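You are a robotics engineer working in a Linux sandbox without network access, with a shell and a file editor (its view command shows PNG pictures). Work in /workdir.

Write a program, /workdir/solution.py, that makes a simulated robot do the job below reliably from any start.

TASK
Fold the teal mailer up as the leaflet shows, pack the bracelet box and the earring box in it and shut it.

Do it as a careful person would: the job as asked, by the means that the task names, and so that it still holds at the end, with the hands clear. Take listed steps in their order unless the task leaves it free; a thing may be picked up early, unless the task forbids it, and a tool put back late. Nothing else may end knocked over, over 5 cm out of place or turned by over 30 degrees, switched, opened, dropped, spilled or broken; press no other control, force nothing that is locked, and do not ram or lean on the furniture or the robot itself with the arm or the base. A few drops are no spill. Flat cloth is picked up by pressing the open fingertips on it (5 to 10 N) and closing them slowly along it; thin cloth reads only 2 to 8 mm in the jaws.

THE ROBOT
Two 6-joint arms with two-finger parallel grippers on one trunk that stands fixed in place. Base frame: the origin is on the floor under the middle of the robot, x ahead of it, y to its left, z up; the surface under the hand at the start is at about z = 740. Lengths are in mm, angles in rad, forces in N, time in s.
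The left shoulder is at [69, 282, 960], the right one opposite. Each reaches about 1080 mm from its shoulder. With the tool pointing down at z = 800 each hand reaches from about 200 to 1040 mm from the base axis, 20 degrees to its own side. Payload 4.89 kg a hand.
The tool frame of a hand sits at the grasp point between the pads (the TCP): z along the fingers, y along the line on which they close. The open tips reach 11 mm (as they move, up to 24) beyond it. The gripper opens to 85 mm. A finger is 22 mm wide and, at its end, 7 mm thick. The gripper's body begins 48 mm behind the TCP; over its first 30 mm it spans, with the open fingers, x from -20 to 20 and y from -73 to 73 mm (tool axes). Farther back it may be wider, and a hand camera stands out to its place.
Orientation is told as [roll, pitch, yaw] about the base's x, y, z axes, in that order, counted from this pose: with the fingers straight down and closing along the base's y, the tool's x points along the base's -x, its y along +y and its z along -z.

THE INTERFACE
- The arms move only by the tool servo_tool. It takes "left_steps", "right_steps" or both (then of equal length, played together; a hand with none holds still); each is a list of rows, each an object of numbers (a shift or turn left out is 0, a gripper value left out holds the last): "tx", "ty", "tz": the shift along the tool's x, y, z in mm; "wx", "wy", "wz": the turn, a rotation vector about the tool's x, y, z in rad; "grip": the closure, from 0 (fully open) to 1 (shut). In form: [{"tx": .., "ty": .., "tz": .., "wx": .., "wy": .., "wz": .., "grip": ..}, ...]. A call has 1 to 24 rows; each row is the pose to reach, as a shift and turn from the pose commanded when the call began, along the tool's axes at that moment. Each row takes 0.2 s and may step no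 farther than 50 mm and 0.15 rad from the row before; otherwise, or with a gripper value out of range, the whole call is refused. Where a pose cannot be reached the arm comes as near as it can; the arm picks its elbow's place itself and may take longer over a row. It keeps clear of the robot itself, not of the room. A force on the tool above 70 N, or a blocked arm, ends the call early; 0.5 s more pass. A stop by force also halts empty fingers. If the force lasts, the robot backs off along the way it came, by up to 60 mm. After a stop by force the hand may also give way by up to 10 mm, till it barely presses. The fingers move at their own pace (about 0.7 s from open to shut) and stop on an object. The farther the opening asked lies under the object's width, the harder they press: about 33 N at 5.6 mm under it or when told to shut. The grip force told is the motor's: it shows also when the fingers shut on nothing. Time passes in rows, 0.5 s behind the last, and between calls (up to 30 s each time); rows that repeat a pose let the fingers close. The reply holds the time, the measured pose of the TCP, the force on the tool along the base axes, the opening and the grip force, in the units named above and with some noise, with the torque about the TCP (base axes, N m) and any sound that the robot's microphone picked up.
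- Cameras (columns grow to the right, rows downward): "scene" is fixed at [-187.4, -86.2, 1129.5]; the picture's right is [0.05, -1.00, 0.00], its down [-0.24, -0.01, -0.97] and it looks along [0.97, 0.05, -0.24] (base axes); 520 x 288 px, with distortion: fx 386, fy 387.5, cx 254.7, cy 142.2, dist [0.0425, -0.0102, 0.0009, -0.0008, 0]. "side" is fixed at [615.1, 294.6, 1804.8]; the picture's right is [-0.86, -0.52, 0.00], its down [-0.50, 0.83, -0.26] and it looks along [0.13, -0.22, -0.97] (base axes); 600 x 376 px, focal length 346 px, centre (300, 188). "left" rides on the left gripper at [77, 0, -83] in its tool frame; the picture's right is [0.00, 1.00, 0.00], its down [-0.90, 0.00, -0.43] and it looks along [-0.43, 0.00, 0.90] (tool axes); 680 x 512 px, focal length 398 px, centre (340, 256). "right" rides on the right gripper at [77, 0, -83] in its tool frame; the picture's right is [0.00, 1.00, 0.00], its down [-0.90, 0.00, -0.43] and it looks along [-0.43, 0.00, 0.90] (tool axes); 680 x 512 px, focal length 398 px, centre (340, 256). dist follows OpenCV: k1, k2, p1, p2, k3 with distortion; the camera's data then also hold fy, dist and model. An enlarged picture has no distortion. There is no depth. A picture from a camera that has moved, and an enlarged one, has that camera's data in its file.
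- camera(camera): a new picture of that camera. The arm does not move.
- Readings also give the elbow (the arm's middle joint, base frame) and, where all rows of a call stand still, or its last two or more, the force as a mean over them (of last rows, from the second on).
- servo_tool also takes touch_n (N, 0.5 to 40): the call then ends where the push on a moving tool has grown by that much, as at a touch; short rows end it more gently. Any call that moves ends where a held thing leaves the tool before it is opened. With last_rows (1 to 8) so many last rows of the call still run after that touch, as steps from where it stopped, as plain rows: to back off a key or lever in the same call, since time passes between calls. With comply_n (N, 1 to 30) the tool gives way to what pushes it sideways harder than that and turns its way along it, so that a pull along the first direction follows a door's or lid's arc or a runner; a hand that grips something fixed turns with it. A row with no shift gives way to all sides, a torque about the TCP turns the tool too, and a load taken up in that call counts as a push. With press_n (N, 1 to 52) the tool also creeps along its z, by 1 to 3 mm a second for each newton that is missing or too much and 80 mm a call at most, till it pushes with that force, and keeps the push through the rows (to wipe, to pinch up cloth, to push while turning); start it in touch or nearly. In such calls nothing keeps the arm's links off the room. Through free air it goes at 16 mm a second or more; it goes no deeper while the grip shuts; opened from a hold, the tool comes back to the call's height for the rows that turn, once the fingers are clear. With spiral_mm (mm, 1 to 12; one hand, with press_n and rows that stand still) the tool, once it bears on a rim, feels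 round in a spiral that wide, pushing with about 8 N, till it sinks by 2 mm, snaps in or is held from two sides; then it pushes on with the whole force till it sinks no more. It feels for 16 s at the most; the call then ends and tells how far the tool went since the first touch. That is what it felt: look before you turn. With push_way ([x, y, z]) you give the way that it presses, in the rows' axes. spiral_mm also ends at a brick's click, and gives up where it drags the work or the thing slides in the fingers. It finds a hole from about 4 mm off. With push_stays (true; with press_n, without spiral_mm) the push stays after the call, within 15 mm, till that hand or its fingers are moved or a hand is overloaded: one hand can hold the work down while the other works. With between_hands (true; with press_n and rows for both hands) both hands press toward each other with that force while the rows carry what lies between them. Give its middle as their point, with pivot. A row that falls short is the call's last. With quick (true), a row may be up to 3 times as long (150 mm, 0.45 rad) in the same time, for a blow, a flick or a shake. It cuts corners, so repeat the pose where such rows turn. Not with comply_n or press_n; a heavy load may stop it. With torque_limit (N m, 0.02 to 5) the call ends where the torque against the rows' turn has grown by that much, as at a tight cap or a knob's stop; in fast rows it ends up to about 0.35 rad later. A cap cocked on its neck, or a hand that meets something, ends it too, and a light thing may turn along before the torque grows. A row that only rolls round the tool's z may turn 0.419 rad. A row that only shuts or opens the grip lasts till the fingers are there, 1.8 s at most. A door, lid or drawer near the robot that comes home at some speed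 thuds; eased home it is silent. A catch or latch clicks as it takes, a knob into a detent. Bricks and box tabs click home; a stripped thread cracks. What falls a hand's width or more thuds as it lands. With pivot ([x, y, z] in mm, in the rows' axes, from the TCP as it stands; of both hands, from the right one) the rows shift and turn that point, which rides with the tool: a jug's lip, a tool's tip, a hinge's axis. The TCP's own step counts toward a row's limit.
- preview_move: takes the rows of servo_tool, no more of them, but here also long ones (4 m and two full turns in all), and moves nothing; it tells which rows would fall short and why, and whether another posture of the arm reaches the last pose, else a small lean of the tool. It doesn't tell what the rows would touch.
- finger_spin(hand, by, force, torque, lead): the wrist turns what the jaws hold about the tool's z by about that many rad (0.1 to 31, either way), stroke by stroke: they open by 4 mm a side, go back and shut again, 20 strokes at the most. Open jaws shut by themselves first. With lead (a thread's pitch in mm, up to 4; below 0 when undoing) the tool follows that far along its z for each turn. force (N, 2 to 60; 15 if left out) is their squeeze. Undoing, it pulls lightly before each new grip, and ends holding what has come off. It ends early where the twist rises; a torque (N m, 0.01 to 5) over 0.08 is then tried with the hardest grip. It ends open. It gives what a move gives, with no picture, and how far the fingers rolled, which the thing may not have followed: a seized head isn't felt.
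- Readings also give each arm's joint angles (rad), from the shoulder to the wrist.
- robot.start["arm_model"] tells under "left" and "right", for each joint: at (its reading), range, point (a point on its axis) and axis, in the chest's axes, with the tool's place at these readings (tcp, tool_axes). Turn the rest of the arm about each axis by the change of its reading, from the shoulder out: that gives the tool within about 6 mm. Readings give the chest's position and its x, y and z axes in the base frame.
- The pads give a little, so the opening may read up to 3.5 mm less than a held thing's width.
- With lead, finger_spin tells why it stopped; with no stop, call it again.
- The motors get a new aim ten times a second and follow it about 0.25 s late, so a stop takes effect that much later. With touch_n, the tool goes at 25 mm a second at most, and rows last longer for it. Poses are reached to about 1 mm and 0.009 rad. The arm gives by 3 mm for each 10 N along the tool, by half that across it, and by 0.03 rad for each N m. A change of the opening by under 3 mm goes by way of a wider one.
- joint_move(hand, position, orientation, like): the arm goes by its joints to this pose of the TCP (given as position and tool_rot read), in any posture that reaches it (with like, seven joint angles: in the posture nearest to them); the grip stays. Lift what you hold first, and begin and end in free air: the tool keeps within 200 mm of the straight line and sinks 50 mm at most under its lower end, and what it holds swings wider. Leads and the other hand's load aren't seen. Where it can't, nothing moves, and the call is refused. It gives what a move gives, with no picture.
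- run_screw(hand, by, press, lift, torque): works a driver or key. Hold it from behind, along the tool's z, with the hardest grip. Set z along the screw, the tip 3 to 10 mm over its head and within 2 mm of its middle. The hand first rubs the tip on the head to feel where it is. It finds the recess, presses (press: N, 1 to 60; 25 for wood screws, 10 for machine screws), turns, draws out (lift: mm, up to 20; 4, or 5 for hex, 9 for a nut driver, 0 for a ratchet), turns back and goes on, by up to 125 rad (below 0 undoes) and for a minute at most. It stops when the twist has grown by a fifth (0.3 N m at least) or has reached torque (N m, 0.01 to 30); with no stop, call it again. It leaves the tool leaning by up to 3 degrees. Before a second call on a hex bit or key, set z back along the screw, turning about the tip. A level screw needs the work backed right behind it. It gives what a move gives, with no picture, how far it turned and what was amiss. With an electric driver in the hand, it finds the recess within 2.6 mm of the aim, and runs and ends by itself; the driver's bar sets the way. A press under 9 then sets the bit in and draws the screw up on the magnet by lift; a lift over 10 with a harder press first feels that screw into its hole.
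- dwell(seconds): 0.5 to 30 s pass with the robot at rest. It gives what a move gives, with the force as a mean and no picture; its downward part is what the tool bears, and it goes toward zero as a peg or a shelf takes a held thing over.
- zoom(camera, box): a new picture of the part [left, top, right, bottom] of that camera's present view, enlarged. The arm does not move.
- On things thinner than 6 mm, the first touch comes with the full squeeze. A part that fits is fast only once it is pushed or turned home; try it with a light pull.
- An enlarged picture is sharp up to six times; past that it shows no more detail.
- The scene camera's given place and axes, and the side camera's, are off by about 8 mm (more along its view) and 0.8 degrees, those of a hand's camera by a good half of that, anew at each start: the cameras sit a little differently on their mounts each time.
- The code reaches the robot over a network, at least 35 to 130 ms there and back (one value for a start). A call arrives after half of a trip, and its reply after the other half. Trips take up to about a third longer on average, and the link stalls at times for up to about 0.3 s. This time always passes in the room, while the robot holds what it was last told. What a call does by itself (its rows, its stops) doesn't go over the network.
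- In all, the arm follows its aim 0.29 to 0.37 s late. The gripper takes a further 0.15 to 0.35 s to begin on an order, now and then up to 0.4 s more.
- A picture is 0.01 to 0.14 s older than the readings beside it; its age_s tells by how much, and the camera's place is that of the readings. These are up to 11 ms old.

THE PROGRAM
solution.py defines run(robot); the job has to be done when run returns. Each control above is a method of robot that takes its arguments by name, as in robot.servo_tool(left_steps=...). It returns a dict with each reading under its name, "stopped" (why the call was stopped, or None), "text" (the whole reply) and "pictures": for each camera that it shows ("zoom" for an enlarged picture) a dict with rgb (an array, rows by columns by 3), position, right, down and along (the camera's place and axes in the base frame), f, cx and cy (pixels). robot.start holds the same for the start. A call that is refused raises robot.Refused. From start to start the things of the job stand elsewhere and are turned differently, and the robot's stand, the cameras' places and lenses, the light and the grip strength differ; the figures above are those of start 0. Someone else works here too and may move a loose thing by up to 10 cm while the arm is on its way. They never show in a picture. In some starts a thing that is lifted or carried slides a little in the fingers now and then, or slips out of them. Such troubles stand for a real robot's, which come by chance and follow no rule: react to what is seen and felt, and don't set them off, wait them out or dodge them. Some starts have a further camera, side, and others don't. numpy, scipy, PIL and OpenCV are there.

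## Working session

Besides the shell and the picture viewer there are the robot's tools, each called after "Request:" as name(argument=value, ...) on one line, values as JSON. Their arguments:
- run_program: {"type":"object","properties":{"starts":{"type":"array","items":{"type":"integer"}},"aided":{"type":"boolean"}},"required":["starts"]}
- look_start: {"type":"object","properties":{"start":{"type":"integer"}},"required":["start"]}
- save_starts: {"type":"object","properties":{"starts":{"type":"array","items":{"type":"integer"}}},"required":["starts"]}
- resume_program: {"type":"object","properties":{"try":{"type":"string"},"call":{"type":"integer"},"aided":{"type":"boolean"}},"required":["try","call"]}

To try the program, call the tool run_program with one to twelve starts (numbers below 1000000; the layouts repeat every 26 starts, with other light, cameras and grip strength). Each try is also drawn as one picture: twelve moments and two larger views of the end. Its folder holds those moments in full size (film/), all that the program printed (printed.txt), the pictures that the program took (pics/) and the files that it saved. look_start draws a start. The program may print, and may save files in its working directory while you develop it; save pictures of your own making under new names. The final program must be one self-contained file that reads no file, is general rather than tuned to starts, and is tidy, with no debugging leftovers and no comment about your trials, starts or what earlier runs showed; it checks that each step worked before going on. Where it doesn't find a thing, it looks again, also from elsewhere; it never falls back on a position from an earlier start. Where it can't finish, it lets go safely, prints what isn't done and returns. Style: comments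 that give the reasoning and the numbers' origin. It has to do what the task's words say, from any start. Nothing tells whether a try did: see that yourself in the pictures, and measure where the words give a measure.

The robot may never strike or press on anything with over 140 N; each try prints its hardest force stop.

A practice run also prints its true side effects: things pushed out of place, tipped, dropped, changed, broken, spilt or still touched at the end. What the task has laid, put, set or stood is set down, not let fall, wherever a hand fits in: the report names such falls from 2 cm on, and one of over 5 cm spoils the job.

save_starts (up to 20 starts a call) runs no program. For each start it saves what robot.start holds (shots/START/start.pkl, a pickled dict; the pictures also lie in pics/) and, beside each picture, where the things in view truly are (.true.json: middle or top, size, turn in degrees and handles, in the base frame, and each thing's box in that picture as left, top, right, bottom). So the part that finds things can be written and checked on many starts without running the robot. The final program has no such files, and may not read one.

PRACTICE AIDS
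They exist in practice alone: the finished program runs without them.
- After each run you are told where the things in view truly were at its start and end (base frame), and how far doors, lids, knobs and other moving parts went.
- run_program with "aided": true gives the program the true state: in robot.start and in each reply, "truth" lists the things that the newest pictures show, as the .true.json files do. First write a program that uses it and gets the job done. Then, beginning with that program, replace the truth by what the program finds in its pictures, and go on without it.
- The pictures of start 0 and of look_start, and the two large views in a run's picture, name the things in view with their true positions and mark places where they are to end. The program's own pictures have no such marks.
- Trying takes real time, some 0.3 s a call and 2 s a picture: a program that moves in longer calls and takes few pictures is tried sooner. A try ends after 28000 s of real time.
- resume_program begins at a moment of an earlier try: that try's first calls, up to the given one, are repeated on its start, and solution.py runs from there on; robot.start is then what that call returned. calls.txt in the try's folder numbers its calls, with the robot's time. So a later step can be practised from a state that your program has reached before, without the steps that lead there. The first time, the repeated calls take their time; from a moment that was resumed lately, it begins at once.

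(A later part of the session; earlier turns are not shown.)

```bash
cd /workdir && cat dev/devkit.py dev/t1.py dev/t3.py dev/run.py dev/see.py dev/mk.py dev/src.py dev/v1.py dev/L.sh dev/summ.py
```

```text
# ---- development only ----
import pickle, os, builtins, time, traceback
_T0=time.time()
np.set_printoptions(precision=1,suppress=True,linewidth=220)
_LOG=open('log.txt','w')
def log(*a): _LOG.write(' '.join(map(str,a))+'\n');_LOG.flush()
SH={'front wall':'F','back wall':'B','lid':'lid','tuck flap':'tuck','left front ear':'LFe','right front ear':'RFe','left back ear':'LBe','right back ear':'RBe','left outer wall':'Lo','left wall top':'Lt','left inner wall':'Li','right outer wall':'Ro','right wall top':'Rt','right inner wall':'Ri','left lid wing':'Lw','right lid wing':'Rw'}
def iv(v,n=0): return '('+','.join(f'{x:.{n}f}' for x in v)+')'
def ismock(r): return type(r).__module__=='mock'
class Spy:
    """Wraps the robot: logs each call with what changed in the true state."""
    def __init__(s,robot):
        s.r=robot;s.start=robot.start;s.Refused=robot.Refused;s.true={};s.shown={};s.note(robot.start);s.M=np.eye(4)
    def note(s,r):
        o=''
        for t in r.get('truth',[]):
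            n=t['name'];s.true[n]=t
            if n[12:] in SH:
                if abs(t['now']-s.shown.get(n,0))>1.5: s.shown[n]=t['now'];o+=f" {SH[n[12:]]}={t['now']:.0f}"
            elif n in('teal mailer','bracelet box','earring box'):
                v=np.r_[t['centre'],t['yaw'],t['tilt']]
                if np.abs(v-s.shown.get(n,0)).max()>1.2: s.shown[n]=v;o+=f" {n[:4]}{iv(v)}"
        return o
    def trueM(s):
        t=s.true['teal mailer'];return flat_pose(*t['centre'][:2],t['yaw'],DESK)
    def angle(s,n): return s.true['teal mailer '+n]['now']
    def __getattr__(s,name):
        def f(**k):
            import inspect
            r=getattr(s.r,name)(**k)
            st=[x for x in inspect.stack(0)[1:] if x.function not in('call','go','both','press','f')]
            o=f"[{s.r._n-(not ismock(s.r))}] {st[0].function}"+(f" {r['time']:.1f}s"+('' if ismock(s.r) else f"/{time.time()-_T0:.0f}") if 'time' in r else ' '+name+' '+k.get('camera',''))
            ch=s.note(r);M=s.trueM() if 'teal mailer' in s.true else s.eyes.mailer if hasattr(s.__dict__.get('eyes'),'mailer') and s.eyes.mailer is not None else np.eye(4)
            for h in HANDS:
                if h+'_steps' in k:
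                    R=Rotation.from_euler('xyz',r[h+'_tool_rot']).as_matrix()@np.diag([-1.,1,-1]);w=r[h+'_grip_width']
                    o+=f" {h[0].upper()}{iv(apply(inverse(M)@pose(R,r[h+'_position']),Z*finger_length(w)),1)}"+(f"w{w:.1f}" if w>.6 else '')
                    F=M[:3,:3].T@r.get(h+'_mean force',r[h+'_ft_force'])
                    if np.abs(F).max()>1.3: o+='F'+iv(F)
                elif h+'_ft_force' in r and np.linalg.norm(r[h+'_ft_force'])>3 and not ismock(s.r): o+=f" {h[0]}{np.linalg.norm(r[h+'_ft_force']):.0f}N"
            extra=[l[:150] for l in r['text'].split('\n') if l and not l.startswith(('time','left','right','chest','stops so')) and name not in('camera','zoom')]
            log(o+' |'+ch,r.get('mock',''),*extra)
            return r
        return f
class TrueEyes:
    def __init__(s,spy): s.spy=spy;s.look()
    def look(s,*a,**k): s.mailer=s.spy.trueM()
def stages(L,k0,k1,mark,before=lambda:0):
    try:
        for k,s in enumerate(L):
            if k0<=k<=k1: log('--- stage',k);before();s();mark(k+1)
    except Exception as e: log('EXC',repr(e),[f'{x.name}:{x.lineno}' for x in traceback.extract_tb(e.__traceback__)][1:])
_REC=[]
_call=Hands.call
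def call(self,rows,options):
    known={h:h not in self.guessed for h in HANDS}
    try: return _call(self,rows,options)
    finally:
        if not ismock(self.robot.r):
            with open('rec.txt','a') as f:
                for h in rows:
                    if known[h] and h not in self.guessed and not options: f.write(' '.join(f'{x:.4f}' for x in np.r_[self.robot.r._n-1,SIDE[h],np.allclose(rows[h][-1][0],rows[h][max(-2,-len(rows[h]))][0]),self.told[h].ravel(),self.measured(h).ravel(),self.force(h),self.width(h)])+'\n')
Hands.call=call
def resync(H):
    for h in HANDS:
        F=H.force(h);T=H.measured(h)
        if H.opening[h]<1: H.opening[h]=0
        if np.linalg.norm(F)>3: H.told[h]=shifted(T,-H.arms[h].give(T)@F);H.guessed.add(h)
        if ismock(H.robot.r): H.told[h]=H.robot.r.cmd[h].copy();H.guessed.discard(h)
MOCK=dict(start=16);K0=0;K1=99
def run(robot,k0=K0,k1=K1,mark=lambda k:0):
    spy=Spy(robot);H=Hands(spy);E=TrueEyes(spy);f=Folder(H,E);resync(H)
    def s2():
        f.hold('left',(-30,-8),meanwhile=[spot((200,40,260),(20,0),-45),spot((200,80,120),(45,20))]);E.look();f.ears('right')
    def s3():
        f.go('left',*f.over('left',spot((-200,0,120),(-45,0))));f.hold('right',(30,-8),brace=(-1,0));E.look();f.ears('left')
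    def s4(): f.square_walls('left');f.side_up('left')
    def s5(): f.roll_over('left')
    def s6():
        f.go('right',*f.over('right',spot((230,0,60),camera=0)));f.hold('left',(-30,-8),brace=(1,0));E.look();f.side_up('right')
    def s7(): f.roll_over('right')
    def s8(): f.wing('right')
    def s9():
        f.go('left',*f.over('left',spot((-190,-20,110),(-40,0))));f.hold('right',(102,-10),top=RIM-4.5);E.look();f.wing('left')
    def s10(): f.tuck('left')
    def s11():
        E.look();f.shut('left');spy.dwell(seconds=20)
    stages([f.front_wall,f.back_wall,s2,s3,s4,s5,s6,s7,s8,s9,s10,s11],k0,k1,mark,E.look)
MOCK=dict(start=16);K0=0;K1=99
def run(robot,k0=K0,k1=K1,mark=lambda k:0):
    spy=Spy(robot);H=Hands(spy);E=TrueEyes(spy);f=Folder(H,E);resync(H)
    def s0():
        log({k:v for k,v in robot.start.items() if 'joint' in k or 'elbow' in k});log(H.arms['left'].solve(H.told['left']))
        spy.camera(camera='side');spy.camera(camera='scene')
        def pinch(lid, tuck, opening=0, d=30):
            T = fold({'back wall': 86, 'lid': lid, 'tuck flap': tuck})['tuck flap']
            return spot(apply(T, (-25, TUCK_Y + d, MID)), (0, 4 - lid - tuck), -180, opening)
        f.go('left',pinch(-25,90),pinch(-15,60),pinch(-15, 60, 30, 36), pinch(-15, 60, 30, 90), spot((-200, 0, 250), camera=-180))
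        f.go('right',*f.over('right',spot((200,-20,150),camera=0)));f.hold('left',(-102,-10),top=RIM-4.5);E.look()
        f.shut('right');spy.dwell(seconds=20);spy.camera(camera='right')
    stages([s0],k0,k1,mark,E.look)
"""run.py script.py [start] [from_stage] : runs src + script in the mock, with checkpoints per stage."""
import sys,os,glob,time,pickle
sys.path.insert(0,'/workdir/dev')
import mock
def source(script):
    return ''.join(open(f).read() for f in sorted(glob.glob('/workdir/src/[a-z]_*.py')))+open('/workdir/dev/devkit.py').read()+open(script).read()
def load(script,folder='/tmp/m'):
    src=source(os.path.abspath(script));os.makedirs(folder,exist_ok=True);os.chdir(folder);open('prog.py','w').write(src)
    sys.path.insert(0,folder);sys.dont_write_bytecode=True
    import prog;return prog
if __name__=='__main__':
    P=load(sys.argv[1]);k0=int(sys.argv[2]) if len(sys.argv)>2 else 0;k1=int(sys.argv[3]) if len(sys.argv)>3 else 99
    r=pickle.load(open(f'ck{k0}.pkl','rb')) if k0 else mock.Robot(**P.MOCK)
    if k0: r.start.update(r.reply())
    t=time.time();t0=r.d.time
    def mark(k): r._f=r.film;pickle.dump(r,open(f'ck{k}.pkl','wb'))
    try: P.run(r,k0,k1,mark)
    except Exception as e:
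        import traceback;traceback.print_exc(limit=-3)
    pickle.dump(r,open('last.pkl','wb'))
    print(open('log.txt').read());print(f'{time.time()-t:.0f}s real, sim {t0:.0f}..{r.d.time:.0f}s, peak {r.peak:.0f}N')
import sys,pickle,numpy as np
sys.path.insert(0,'/workdir/dev');import mock
r=pickle.load(open('/tmp/m/last.pkl','rb'));t0,t1,n=map(float,sys.argv[1:4])
r.strip(np.linspace(t0,t1,int(n)),**eval('dict('+' '.join(sys.argv[4:])+')'))
"""mk.py script k0 k1 : writes solution.py for a practice run"""
import sys,glob
s=''.join(open(f).read() for f in sorted(glob.glob('/workdir/src/[a-z]_*.py')))
if len(sys.argv)>1:
    s+=open('/workdir/dev/devkit.py').read()+open(sys.argv[1]).read()
    if len(sys.argv)>2: s=s.replace('K0=0;K1=99',f'K0={sys.argv[2]};K1={sys.argv[3]}')
    if len(sys.argv)>4: s=s.replace('STATE=None','STATE='+repr(open(sys.argv[4],'rb').read()))
open('/workdir/solution.py','w').write(s)
import glob,sys,pickle,json,time
for _f in sorted(glob.glob('/workdir/src/[a-z]_*.py')): exec(compile(open(_f).read(),_f,'exec'))
np.set_printoptions(precision=1,suppress=True,linewidth=220)
def truth(s):
    T={}
    for f in glob.glob(f'/workdir/shots/{s%26}/pics/*.true.json'):
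        for t in json.load(open(f))['things']: T[t['name']]=t
    return T
def start(s): return pickle.load(open(f'/workdir/shots/{s}/start.pkl','rb'))
def pic(f): return dict(json.load(open(f[:-4]+'.json')),rgb=cv2.imread(f)[...,::-1])
def grid(ims,cols,out='/workdir/dev/a.png'):
    ims=[np.uint8(np.clip(i,0,255))[...,::-1] for i in ims]
    while len(ims)%cols: ims.append(ims[0]*0)
    cv2.imwrite(out,np.vstack([np.hstack(ims[i:i+cols]) for i in range(0,len(ims),cols)]))
from src import *
for s in range(26):
    P=start(s)['pictures'];t=truth(s)['teal mailer'];t0=time.time()
    M,q=search_blank([View(p) for k,p in P.items() if k!='side'])
    print(s,M[:2,3]-t['centre'][:2],wrap(yaw_of(M)-t['yaw']).round(),round(q,2),np.array(P['scene']['position']),round(time.time()-t0,1),P['left']['f'],P['left']['rgb'].shape)
print(P['left'].keys(),P['left']['along'],P['left']['position'])
#!/bin/bash
cd /workdir; date +%T; d=$(ls -d runs/* | tail -1); echo $d; cat $d/log.txt
import json,glob,pickle,numpy as np
from PIL import Image, ImageDraw
for s in range(26):
    T={}
    for f in glob.glob(f'shots/{s}/pics/*.true.json'):
        for t in json.load(open(f))['things']: T[t['name']]=t
    d=pickle.load(open(f'shots/{s}/start.pkl','rb'))
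    print(s,list(d['pictures']),d['left_position'],d['right_position'],d['chest position'])
    for n,t in T.items():
        if 'size' in t: print('    ',n,t.get('centre',t.get('top')),t['size'],t['yaw'])
for cam in ['side','scene']:
  for k in range(3):
    ims=[Image.fromarray(pickle.load(open(f'shots/{s}/start.pkl','rb'))['pictures'][cam]['rgb']) for s in range(9*k,min(26,9*k+9))]
    w,h=ims[0].size
    M=Image.new('RGB',(3*w,3*h))
    for i,im in enumerate(ims):
        ImageDraw.Draw(im).text((5,5),str(9*k+i),fill=(255,0,0))
        M.paste(im,(i%3*w,i//3*h))
    M.save(f'dev/m_{cam}{k}.png')
```

```bash
cd /workdir && cat dev/mock.py; nproc; free -g
```

```text
"""Local stand-in for the robot + mailer (development only)."""
import sys,pickle,json,glob,time,copy
sys.path.insert(0,'/workdir/src')
import mujoco
from a_geometry import *
from scipy.spatial import ConvexHull
R0=np.diag([-1.,1.,-1.])
def quat(R): x,y,z,w=Rotation.from_matrix(R).as_quat(); return np.array([w,x,y,z])
def fm(v,s=1e-3): return ' '.join(f'{x*s:.6f}' for x in np.ravel(v))
SH={'front wall':'F','back wall':'B','lid':'lid','tuck flap':'tuck','left front ear':'LFe','right front ear':'RFe','left back ear':'LBe','right back ear':'RBe','left outer wall':'Lo','left wall top':'Lt','left inner wall':'Li','right outer wall':'Ro','right wall top':'Rt','right inner wall':'Ri','left lid wing':'Lw','right lid wing':'Rw'}
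LEN={'front wall':190,'back wall':190,'lid':174,'tuck flap':164,'ear':57,'outer wall':123,'wall top':117,'inner wall':117,'lid wing':110}
def clen(n): return [v for k,v in LEN.items() if n.endswith(k)][0]
def ext(w): return 11+np.sqrt(57.5**2-(w/2-5.6)**2)-44.1
K=5000.;C=130.
def layout(s):
    T={}
    for f in glob.glob(f'/workdir/shots/{s%26}/pics/*.true.json'):
        for t in json.load(open(f))['things']: T[t['name']]=t
    d=pickle.load(open(f'/workdir/shots/{s%26}/start.pkl','rb'))
    L=dict(start=d)
    for k,n in(('mailer','teal mailer'),('bracelet','bracelet box'),('earring','earring box')): L[k]=(*T[n]['centre'][:2],T[n]['yaw'])
    b,e=np.array(L['bracelet'][:2]),np.array(L['earring'][:2])
    L['tray']=(*(b+(e-b)*.364),L['earring'][2])
    try: L.update(json.load(open('/workdir/dev/layouts.json'))[str(s%26)])
    except Exception: L.update(edge=(0,0,0),leaflet=(3000,0,0),cloth=(3000,0,0))
    return L
def build(L,mu):
    A=[];rgb='0.2 0.6 0.55 1'
    def body(n):
        par,pt,ax,o=PANELS[n];i=n.replace(' ','_')
        V=np.r_[o-[0,0,1.45],o+[0,0,1.45]]
        A.append(f'<mesh name="{i}" vertex="{fm(V)}"/>')
        s=f'<body name="{i}"'+(f' pos="{fm([*L["mailer"][:2],740])}" euler="0 0 {L["mailer"][2]}"><freejoint/>' if par is None else f'><joint name="{i}" pos="{fm(pt)}" axis="{fm(ax,1)}" range="-178 178" stiffness="1" damping="{clen(n)*2e-5}" armature="{clen(n)*2e-7}"/>')
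        sh=f'type="mesh" mesh="{i}"' if n.endswith(('ear','wing','inner wall','flap')) else f'type="box" pos="{fm((V.max(0)+V.min(0))/2)}" size="{fm((V.max(0)-V.min(0))/2)}"'
        for k,p,z in(('inner wall',(np.sign(pt[0])*215,0,1.5),(13.1,50,1.4)),('flap',(0,285,1.5),(55,15.1,1.4))):
            if n.endswith(k): s+=f'<geom name="{i}+" type="box" pos="{fm(p)}" size="{fm(z)}" density="1" rgba="{rgb}" friction="{mu}" contype="0" conaffinity="6"/>'
        s+=f'<geom name="{i}" {sh} density="170" rgba="{rgb}" friction="{mu}" contype="1" conaffinity="7"/>'
        return s+''.join(body(k) for k,v in PANELS.items() if v[0]==n)+'</body>'
    B=body('floor')
    for h,ct in(('left',2),('right',4)):
        g=f'contype="{ct}" conaffinity="0" rgba=".12 .12 .12 1" friction=".56" mass="0.01"'
        B+=f'<body name="{h}" gravcomp="1"><inertial pos="0 0 0" mass="1" diaginertia=".01 .01 .01"/>'
        for a in 'xyz': B+=f'<joint name="{h}{a}" type="slide" axis="{fm(np.eye(3)["xyz".index(a)],1)}" stiffness="{K}" damping="{C}"/>'
        B+=f'<joint name="{h}r" type="ball" stiffness="30" damping="1.1"/>'
        B+=f'<geom name="{h}_palm" type="box" size=".02 .0375 .015" pos="0 0 -.077" {g}/><geom name="{h}_body" type="cylinder" size=".0385 .1" pos="0 0 -.186" {g}/>'
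        B+=f'<geom name="{h}_cam" type="box" size=".021 .021 .012" pos=".082 0 -.0955" euler="0 -25.5 0" {g}/><geom name="{h}_mount" type="box" size=".025 .015 .004" pos=".06 0 -.115" {g}/>'
        for s in(1,-1):
            V=[(x,s*y,z) for x in(-13,13) for y,z in((3,-37.5),(10,-37.5),(30.5,-49),(28,-56),(3,-50))]
            A.append(f'<mesh name="{h}f{s}" vertex="{fm(V)}"/>')
            B+=f'<geom name="{h}_link{s}" type="box" size=".0195 .005 .031" pos="0 .01 0" euler="5 0 0" {g}/><geom name="{h}_coup{s}" type="box" size=".011 .006 .029" pos="0 .01 0" euler="5 0 0" {g}/>'
            B+=f'<body name="{h}p{s}" gravcomp="1"><joint name="{h}y{s}" type="slide" axis="0 {s} 0" stiffness="12000" damping="100" armature=".3"/><joint name="{h}z{s}" type="slide" axis="0 0 1" stiffness="20000" damping="150" armature=".3"/><geom name="{h}_pad{s}" type="box" size=".011 .00375 .01875" pos="0 {s*.00375} -.01875" {g}/><geom name="{h}_fol{s}" type="mesh" mesh="{h}f{s}" {g}/></body>'
        B+='</body>'
    for n,sz,m,c in(('bracelet',(55,21,9.5),.06,'.9 .87 .75 1'),('earring',(25,25,9.5),.03,'.5 .08 .15 1')):
        B+=f'<body name="{n}" pos="{fm([*L[n][:2],753.6])}" euler="0 0 {L[n][2]}"><freejoint/><geom name="{n}" type="box" size="{fm(sz)}" mass="{m}" rgba="{c}" friction=".4" contype="1" conaffinity="7"/></body>'
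    g='rgba=".35 .2 .13 1" friction=".4" contype="1" conaffinity="7"'
    B+=f'<body pos="{fm([*L["tray"][:2],740])}" euler="0 0 {L["tray"][2]}"><geom name="tray" type="box" size=".0625 .1075 .002" pos="0 0 .002" {g}/>'+''.join(f'<geom name="tray{k}{s}" type="box" size="{sz}" pos="{fm(np.array(p)*[s,s,1])}" {g}/>' for s in(1,-1) for k,(sz,p) in enumerate(((".003 .1075 .004",(59.5,0,4)),(".0625 .003 .004",(0,104.5,4)))))+'</body>'
    B+=f'<body pos="{fm([*L["leaflet"][:2],740])}" euler="0 0 {L["leaflet"][2]}"><geom name="leaflet" type="box" size=".21 .002 .15" pos="0 -.022 .131" euler="-30 0 0" rgba=".95 .93 .88 1" contype="1" conaffinity="7"/></body>'
    B+=f'<geom name="cloth" type="box" size=".125 .125 .001" pos="{fm([*L["cloth"][:2],741])}" euler="0 0 {L["cloth"][2]}" rgba=".5 .35 .6 1" contype="1" conaffinity="7"/>'
    B+=f'<body pos="{fm([*L["edge"][:2],740])}" euler="0 0 {L["edge"][2]}"><geom name="desk" type="box" size=".8 1.3 .02" pos=".8 0 -.02" rgba=".85 .68 .45 1" friction=".42" priority="1" contype="1" conaffinity="7"/></body>'
    return f'<mujoco><option timestep="0.00166667" integrator="implicitfast" cone="elliptic" impratio="50"><flag midphase="disable" multiccd="enable"/></option><default><geom solref="0.005 1" solimp=".99 .9995 .0005"/></default><asset>{"".join(A)}</asset><worldbody>{B}</worldbody><tendon>'+''.join(f'<fixed range="0 1" solreflimit=".005 1" solimplimit=".99 .999 .001"><joint joint="{h}y1" coef="1"/><joint joint="{h}y-1" coef="1"/></fixed>' for h in HANDS)+'</tendon></mujoco>'
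def capsules(arm,T):
    s=arm.solve(T);n=s['across']*np.sign(arm.aside);W=s['wrist'];P=W-100*s['link'];z=T[:3,2]
    return [('upper',arm.base+138*n,s['elbow']+138*n,58),('fore',s['elbow']+7*n,P-127*n,45),('w1',P-160*n,P,42),('w2',P-25*s['link'],W,42),('w3',W-25*z,W+110*z,41),
            ('cam',apply(T,(82,0,-96)),apply(T,(50,0,-115)),27),('grip',apply(T,(0,38,-66)),apply(T,(0,-38,-66)),24),('fing',apply(T,(0,0,-60)),apply(T,(0,0,12)),13)]
def segdist(a,b,c,d):
    t=np.linspace(0,1,14)[:,None];p=a+(b-a)*t;u=d-c
    k=np.clip((p-c)@u/(u@u),0,1)[:,None];return np.linalg.norm(p-c-k*u,axis=1).min()
def raster(tris,cols,cam,W,H):
    Rm=np.array([cam['right'],cam['down'],cam['along']]);P=(tris-cam['position'])@Rm.T
    N=np.cross(P[:,1]-P[:,0],P[:,2]-P[:,0]);N/=np.linalg.norm(N,axis=1,keepdims=True)+1e-12;D=(N*P[:,0]).sum(1)
    img=np.zeros((H,W,3),'f4');img[:]=(.45,.33,.22);zb=np.zeros((H,W),'f4')
    light=Rm@unit((-.3,.4,1));xs=((np.arange(W)+.5-cam['cx'])/cam['f']).astype('f4');ys=((np.arange(H)+.5-cam['cy'])/cam['f']).astype('f4')
    for p,n,d,c in zip(P,N,D,cols):
        if d>=-1e-6 or p[:,2].max()<20: continue
        if p[:,2].min()<20:
            q=[]
            for i in range(3):
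                a,b=p[i],p[(i+1)%3]
                if a[2]>=20:q.append(a)
                if (a[2]<20)!=(b[2]<20): q.append(a+(b-a)*(20-a[2])/(b[2]-a[2]))
            p=np.array(q)
        uv=p[:,:2]/p[:,2:];px=uv*cam['f']+(cam['cx'],cam['cy'])
        x0,y0=np.maximum(np.floor(px.min(0)),0).astype(int);x1,y1=np.minimum(np.ceil(px.max(0)),(W,H)).astype(int)
        if x1<=x0 or y1<=y0: continue
        x=xs[None,x0:x1];y=ys[y0:y1,None];iz=(n[0]*x+n[1]*y+n[2])/d;m=iz>zb[y0:y1,x0:x1]
        for i in range(len(uv)):
            a,b=uv[i],uv[(i+1)%len(uv)];m&=(b[0]-a[0])*(y-a[1])-(b[1]-a[1])*(x-a[0])<=1e-9
        zb[y0:y1,x0:x1][m]=iz[m];img[y0:y1,x0:x1][m]=c*(.65+.35*(n@light))
    return (img*255).clip(0,255).astype('u1'),zb
def hull_tris(V):
    h=ConvexHull(V);t=V[h.simplices];f=(np.cross(t[:,1]-t[:,0],t[:,2]-t[:,0])*h.equations[:,:3]).sum(1)<0;t[f]=t[f][:,::-1];return t
CYL=hull_tris(np.array([(cos(a),sin(a),z) for a in range(0,360,36) for z in(-1,1)],float))
BOX=hull_tris(np.array([(x,y,z) for x in(-1,1) for y in(-1,1) for z in(-1,1)],float))
class Refused(Exception): pass
class Robot:
    Refused=Refused
    def __init__(s,start=11,seed=0,mu=.35,noise=1.,camerr=1.,**over):
        s.L=layout(start);s.L.update(over);s.rng=np.random.default_rng(seed);s.noise=noise
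        s.m=m=mujoco.MjModel.from_xml_string(build(s.L,mu));s.d=d=mujoco.MjData(m)
        st=s.L['start'];s.arms={h:Arm(st['arm_model'][h],np.array(st['chest position'])) for h in HANDS}
        s.cmd={h:pose(R0,st[h+'_position']) for h in HANDS};s.aim=copy.deepcopy(s.cmd);s.fil=copy.deepcopy(s.cmd)
        s.bias={h:s.rng.normal(0,1,(3,4)) for h in HANDS}
        s.w={h:85. for h in HANDS};s.wcmd=dict(s.w);s.stay={};s._n=0
        s.names=[n for n in PANELS if n!='floor'];J=[m.joint(n.replace(' ','_')) for n in s.names]
        s.ji=np.array([j.id for j in J]);s.qi=np.array([j.qposadr[0] for j in J]);s.My=np.array([.24*clen(n)/190 for n in s.names])
        s.p=np.zeros(len(J));s.pf=np.zeros(len(J));s.pm=np.zeros(len(J));s.latched={};s.film=[];s.hits={};s.sounds=[];s.near=(1e9,);s.slack=1e9;s.peak=0
        s.adr={h:m.joint(h+'x').qposadr[0] for h in HANDS};s.vadr={h:m.joint(h+'x').dofadr[0] for h in HANDS}
        s.camerr={h:pose(Rotation.from_rotvec(s.rng.normal(0,.005*camerr,3)).as_matrix(),s.rng.normal(0,1,3)*[2.5,2.5,6]*camerr) for h in HANDS}
        s.lastw={h:None for h in HANDS};s.sag={h:np.zeros(3) for h in HANDS}
        for h in HANDS: s.drive(h);a=s.adr[h];d.qpos[a:a+11]=m.qpos_spring[a:a+11]
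        for i in range(10): s.tick()
        s.start=s.reply();s.start.update({k:st[k] for k in('arm_model','chest position','chest axes')})
        s.start['pictures']={c:s.picture(c) for c in('left','right','scene')}
    def drive(s,h):
        m=s.m;a=s.adr[h];T=s.fil[h];b=s.bias[h]
        m.qpos_spring[a:a+3]=(T[:3,3]+s.sag[h]+s.noise*.7*np.sin(b[:,:3]@T[:3,3]/40+b[:,3]*3))/1e3;q=np.zeros(4);mujoco.mju_mat2Quat(q,T[:3,:3].ravel());m.qpos_spring[a+3:a+7]=q
        w=max(0,s.width(h)) if s.lastw[h] is not None else s.w[h];e=ext(w)
        m.qpos_spring[a+7:a+11]=np.array([s.w[h]/2,e,s.w[h]/2,e])/1e3
        if s.lastw[h] is None or abs(w-s.lastw[h])>.2:
            s.lastw[h]=w;th=np.arcsin((w/2-5.6)/57.5);da=.699-th
            for k in(1,-1):
                for n,p,q in(('link',(13.2,-77.5),(w/2+7.6,e-44.5)),('coup',(30.6+31.5*np.cos(da)+4.1*np.sin(da),-83.5+31.5*np.sin(da)-4.1*np.cos(da)),(w/2+25.5,e-51))):
                    g=m.geom(f'{h}_{n}{k}');p=np.array(p);q=np.array(q);c=(p+q)/2;an=-np.arctan2(k*(q-p)[0],(q-p)[1])
                    g.pos[:]=(0,k*c[0]/1e3,c[1]/1e3);g.quat[:]=(np.cos(an/2),np.sin(an/2),0,0)
    def width(s,h): a=s.adr[h];return (s.d.qpos[a+7]+s.d.qpos[a+9])*1e3
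    def force(s,h): a=s.adr[h];v=s.vadr[h];return K*(s.d.qpos[a:a+3]-s.m.qpos_spring[a:a+3])+C*s.d.qvel[v:v+3]
    def cforce(s,h): i=s.m.body(h).id;return s.d.cfrc_ext[i:i+3,3:].sum(0)
    def body(s,n): b=s.d.body(n);return pose(b.xmat.reshape(3,3),b.xpos*1e3)
    def tick(s):
        m,d=s.m,s.d;dt=.02
        old={h:s.fil[h] for h in HANDS}
        for h in HANDS:
            if np.abs(s.fil[h]-s.aim[h]).max()>1e-5: s.fil[h]=blend(s.fil[h],s.aim[h],.2)
            F=s.cforce(h);s.sag[h]+=.2*(((s.arms[h].give(s.fil[h])-np.eye(3)*1e3/K)@F if F@F>.01 else 0)-s.sag[h])
            w=s.w[h]+np.clip(s.wcmd[h]-s.w[h],-120*dt,120*dt);s.w[h]=np.clip(w,s.width(h)-5.6,s.width(h)+5.6)
        q0=m.qpos_spring.copy()
        for h in HANDS:
            s.drive(h);a=s.adr[h]
            if q0[a+3:a+7]@m.qpos_spring[a+3:a+7]<0: q0[a+3:a+7]*=-1
        q1=m.qpos_spring.copy()
        for k in range(1,5):
            m.qpos_spring[:]=q0+(q1-q0)*k/4
            q=np.degrees(d.qpos[s.qi]);e=q-s.p;th=14+.92*s.pm;ov=np.abs(e)-th
            grow=(np.abs(s.p)>=s.pm-1e-6)&(e*s.p>=0)
            s.p+=np.sign(e)*(np.maximum(ov,0)/np.where(grow,1.92,1)+np.maximum(np.abs(e)-.78*th,0)*.005/2.5/1.72)
            s.pm=np.maximum(s.pm,np.abs(s.p))
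            s.pf=np.clip(s.pf,q-1,q+1);k1=s.My/np.radians(14+.92*s.pm);k2=s.My*.115/np.radians(1)*np.minimum(1,.1+s.pm/20)
            m.jnt_stiffness[s.ji]=k1+k2;m.qpos_spring[s.qi]=np.radians((k1*s.p+k2*s.pf)/(k1+k2))
            for i,v in s.latched.items(): m.jnt_stiffness[s.ji[i]]=5;m.qpos_spring[s.qi[i]]=v
            mujoco.mj_step(m,d,3)
        mujoco.mj_rnePostConstraint(m,d)
        for h,k in SIDE.items():
            i=s.names.index(h+' outer wall')
            if i not in s.latched and q[i:i+3].sum()>250:
                e=apply(inverse(s.body('floor'))@s.body(h+'_inner_wall'),(k*231,0,1.5))
                if k*e[0]>90.3 and e[2]<2.7:
                    s.latched.update({j:d.qpos[s.qi[j]] for j in range(i,i+3)});s.sounds.append('a click')
        for g in d.contact.geom[:d.ncon].tolist(): s.hits[tuple(g)]=1
        if int(d.time*50+.5)%25==0:
            s.film.append((d.time,s._n,d.geom_xpos.copy(),d.geom_xmat.copy(),{h:s.body(h) for h in HANDS},s.body('floor')))
            cs=[capsules(s.arms[h],s.body(h)) for h in HANDS]
            s.near=min(s.near,min((segdist(a[1],a[2],b[1],b[2])-a[3]-b[3],a[0],b[0]) for a in cs[0][1:] for b in cs[1][1:]))
    def angles(s): return dict(zip(s.names,np.degrees(s.d.qpos[s.qi])))
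    def truth(s):
        o=[]
        for n,b,c in(('teal mailer','floor',1.5),('bracelet box','bracelet',0),('earring box','earring',0)):
            T=s.body(b);o.append(dict(name=n,centre=np.round(apply(T,(0,0,c)),1).tolist(),yaw=round(yaw_of(T),1),tilt=round(np.degrees(np.arccos(min(1,T[2,2]))))))
        return o+[dict(name='teal mailer '+n,now=v) for n,v in s.angles().items()]
    def reply(s,stopped=None,text=''):
        r=dict(time=s.d.time,stopped=stopped,text=text+''.join('\nheard: '+x for x in s.sounds),truth=s.truth());s.sounds=[]
        for h in HANDS:
            T=s.body(h);F=s.cforce(h)
            r.update({h+'_position':T[:3,3].round(1).tolist(),h+'_tool_rot':Rotation.from_matrix(T[:3,:3]@R0).as_euler('xyz').round(3).tolist(),h+'_ft_force':(F+s.rng.normal(0,.4,3)).round(1).tolist(),h+'_mean force':(F+s.rng.normal(0,.1,3)).round(1).tolist(),h+'_grip_width':round(max(0.3,s.width(h)),1),h+'_gripper_force':(s.width(h)-s.w[h])*6})
        nm=lambda i:s.m.geom(i).name
        hits=set()
        for a,b in s.hits:
            a,b=sorted((nm(a),nm(b)),key=lambda n:not any(k in n for k in('_pad','_fol','_link','_coup','_cam','_mount','_body','_palm')))
            if any(k in a for k in('_fol','_link','_coup','_cam','_mount','_body','_palm')): hits.add(a.rstrip('-1')+'>'+SH.get(b.replace('_',' '),b))
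            elif any(k in a+b for k in('leaflet','cloth','tray')) and not any(k in a+b for k in('bracelet','earring')): hits.add(a+'>'+b)
        r['mock']=' '.join(sorted(hits))+(f' NEAR {s.near[0]:.0f} {s.near[1]}/{s.near[2]}' if s.near[0]<25 else '')+(f' SLACK {s.slack:.0f}' if s.slack<15 else '')
        s.hits={};s.near=(1e9,);s.slack=1e9
        return r
    def creep(s,h,way,n):
        return way*np.clip((n+s.cforce(h)@way)*1.6,-40,40)*.02
    def idle(s,t):
        for i in range(int(t*50)):
            s.stays();s.tick()
    def stays(s):
        for h,(way,n,p0) in s.stay.items():
            T=shifted(s.cmd[h],s.creep(h,way,n))
            if np.linalg.norm(T[:3,3]-p0)<15: s.cmd[h]=s.aim[h]=T
    def dwell(s,seconds): s._n+=1;s.idle(seconds);return s.reply()
    def servo_tool(s,left_steps=None,right_steps=None,touch_n=None,press_n=None,push_way=(0,0,1),push_stays=False,quick=False):
        rows={h:r for h,r in(('left',left_steps),('right',right_steps)) if r};n=len(next(iter(rows.values())))
        P={};text='';stopped=None
        for h,rs in rows.items():
            if len(rs)!=n or n>24: raise Refused('rows')
            P[h]=[s.cmd[h]]+[s.cmd[h]@pose(Rotation.from_rotvec([r.get(k,0) for k in('wx','wy','wz')]).as_matrix(),[r.get(k,0) for k in('tx','ty','tz')]) for r in rs]
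            for A,B in zip(P[h],P[h][1:]):
                D=inverse(A)@B;w=rotvec(D[:3,:3]);k=3 if quick else 1
                if np.linalg.norm(D[:3,3])>50*k or np.linalg.norm(w)>max(.15*k,.419 if np.abs(w[:2]).max()+np.abs(D[:3,3]).max()<1e-6 else 0): raise Refused('row too long')
            q=s.arms[h].solve(np.array(P[h]));roll=np.degrees(np.unwrap(np.radians(q['roll'])));s.slack=min(s.slack,q['slack'].min())
            bad=(q['slack']<.5)|(np.abs(roll)>175)|(q['span']<130)|(q['upright']<.12)
            if bad.any():
                i=max(1,np.argmax(bad));text+=f'row {i} ({h} hand) is out of reach, short by 9 mm: slack {q["slack"][i]:.0f} roll {roll[i]:.0f} up {q["upright"][i]:.2f}\n';P[h][i:]=[P[h][i-1]]*(n+1-i)
            s.stay.pop(h,None)
        s._n+=1;s.idle(.1)
        off={h:np.zeros(3) for h in rows};F0={h:s.cforce(h).copy() for h in HANDS};way={h:s.cmd[h][:3,:3]@unit(push_way) for h in rows}
        for i in range(n+1):
            dur=.5 if i==n else .2;j=min(i+1,n)
            for h in rows:
                if touch_n and i<n: dur=max(dur,np.linalg.norm(P[h][j][:3,3]-P[h][i][:3,3])/25)
                if i<n and 'grip' in rows[h][i]:
                    g=rows[h][i]['grip'];w=85*(1-g) if g<1 else -5.6
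                    if not 0<=g<=1: raise Refused('grip')
                    if w!=s.wcmd[h] and np.allclose(P[h][i],P[h][j]): dur=max(dur,abs(w-s.w[h])/120+.2)
                    s.wcmd[h]=w
            N=int(round(dur*50))
            for k in range(1,N+1):
                for h in rows:
                    if press_n: off[h]+=s.creep(h,way[h],press_n)
                    s.aim[h]=shifted(blend(P[h][i],P[h][j],k/N),off[h])
                s.stays();s.tick()
                for h in HANDS:
                    F=s.cforce(h);s.peak=max(s.peak,np.linalg.norm(F))
                    if np.linalg.norm(F)>70: stopped=f'row {i} ({h} hand): the force on the tool passed its limit'
                    if touch_n and h in rows:
                        v=P[h][j][:3,3]-P[h][j-1][:3,3]
                        if v@v>1e-6 and -(F-F0[h])@unit(v)>touch_n: stopped=f'row {i} ({h} hand): touch'
                if stopped: break
            if stopped: break
        for h in rows: s.cmd[h]=s.aim[h]=s.fil[h] if stopped else s.aim[h]
        if stopped: s.idle(.5)
        elif push_stays:
            for h in rows: s.stay[h]=(way[h],press_n,s.cmd[h][:3,3].copy())
        return s.reply(stopped,text)
    def scene(s,frame=None,arms=True):
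        m=s.m;xp,xm,hs=frame[2:5] if frame else(s.d.geom_xpos,s.d.geom_xmat,{h:s.body(h) for h in HANDS})
        T=[];Cc=[]
        for i in range(m.ngeom):
            g=m.geom(i);t=g.type[0]
            if t==6: V=BOX*g.size
            elif t==5: V=CYL*g.size[[0,0,1]]
            else: k=g.dataid[0];V=m.mesh_vert[m.mesh_vertadr[k]:][m.mesh_face[m.mesh_faceadr[k]:m.mesh_faceadr[k]+m.mesh_facenum[k]]]
            T.append((V@xm[i].reshape(3,3).T+xp[i])*1e3);c=g.rgba[:3].copy()
            if frame and c[0]<.13: c=np.array((.55,.3,.3) if 'left' in g.name else (.3,.3,.6))
            if frame and ('ear' in g.name[5:] or 'wing' in g.name or 'inner' in g.name or 'tuck' in g.name): c=np.array((.4,.8,.6))
            Cc+=[c]*len(V)
        for h in HANDS if arms else ():
            for n,a,b,r in capsules(s.arms[h],hs[h])[:5]:
                z=unit(b-a);x=unit(np.cross(z,(.3,.5,.1)));r-=3;T.append((CYL*(r,r,np.linalg.norm(b-a)/2+r*.6))@np.array([x,np.cross(z,x),z])+(a+b)/2);Cc+=[np.array((.6,.6,.62))]*len(CYL)
        return np.concatenate(T),Cc
    def picture(s,c,box=None):
        if c in HANDS:
            N=s.body(c)@pose(np.array([[0,1,0],[-.9035,0,-.4286],[-.4286,0,.9035]]).T,(77,0,-83));Tt=N@s.camerr[c];k=dict(f=398.,cx=340.,cy=256.);W,H=680,512
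        else:
            p=s.L['start']['pictures'][c];N=Tt=pose(np.c_[p['right'],p['down'],p['along']],p['position']);k={q:p[q] for q in('f','cx','cy')};H,W=p['rgb'].shape[:2]
        if box: z=W/(box[2]-box[0]);k=dict(f=k['f']*z,cx=(k['cx']-box[0])*z,cy=(k['cy']-box[1])*z)
        mk=lambda T:dict(position=T[:3,3],right=T[:3,0],down=T[:3,1],along=T[:3,2],**k)
        img=raster(*s.scene(),mk(Tt),W,H)[0]
        return dict(mk(N),rgb=(cv2.GaussianBlur(img.astype('f4'),(0,0),.7)+s.rng.normal(0,1.5,img.shape)).clip(0,255).astype('u1'),age_s=.05)
    def camera(s,camera): s._n+=1;s.idle(.1);return dict(pictures={camera:s.picture(camera)},text='',stopped=None,truth=s.truth())
    def zoom(s,camera,box): s._n+=1;s.idle(.1);return dict(pictures={'zoom':s.picture(camera,box)},text='',stopped=None,truth=s.truth())
    def strip(s,times,out='/workdir/dev/a.png',views=((250,-520,380),),at=(0,10,60),f=560,cols=4,W=400,H=300,arms=False):
        ims=[]
        for t in times:
            fr=min(s.film,key=lambda x:abs(x[0]-t));M=flat_pose(*fr[5][:2,3],yaw_of(fr[5]),740)
            for v in views:
                p=apply(M,v);z=unit(apply(M,at)-p);x=unit(np.cross(z,Z))
                im,zb=raster(*s.scene(fr,arms),dict(position=p,right=x,down=np.cross(z,x),along=z,f=f,cx=W/2,cy=H/2),W,H)
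                im[np.abs(cv2.Laplacian(zb,-1))>zb*.006]//=2
                im=np.ascontiguousarray(im[...,::-1]);cv2.putText(im,f'{fr[0]:.1f}s #{fr[1]}',(3,14),0,.5,(0,0,255),1);ims.append(im)
        while len(ims)%cols: ims.append(ims[0]*0)
        cv2.imwrite(out,np.vstack([np.hstack(ims[i:i+cols]) for i in range(0,len(ims),cols)]))
if __name__=='__main__':
    t=time.time();r=Robot(11);print(time.time()-t)
    for h in HANDS: print({k:np.round(v,1) for k,v in r.arms[h].solve(r.cmd[h]).items()},r.L['start'][h+'_elbow'],vars(r.arms[h]))
    t=time.time();r.servo_tool(right_steps=[dict(tz=20*k,ty=10*k,grip=k/10) for k in range(1,11)]);r.dwell(3);print(time.time()-t,r.d.time,r.width('right'))
    r.strip([0,1,2,5])
2
               total        used        free      shared  buff/cache   available
Mem:               3           0           3           0           0           3
Swap:              0           0           0
```

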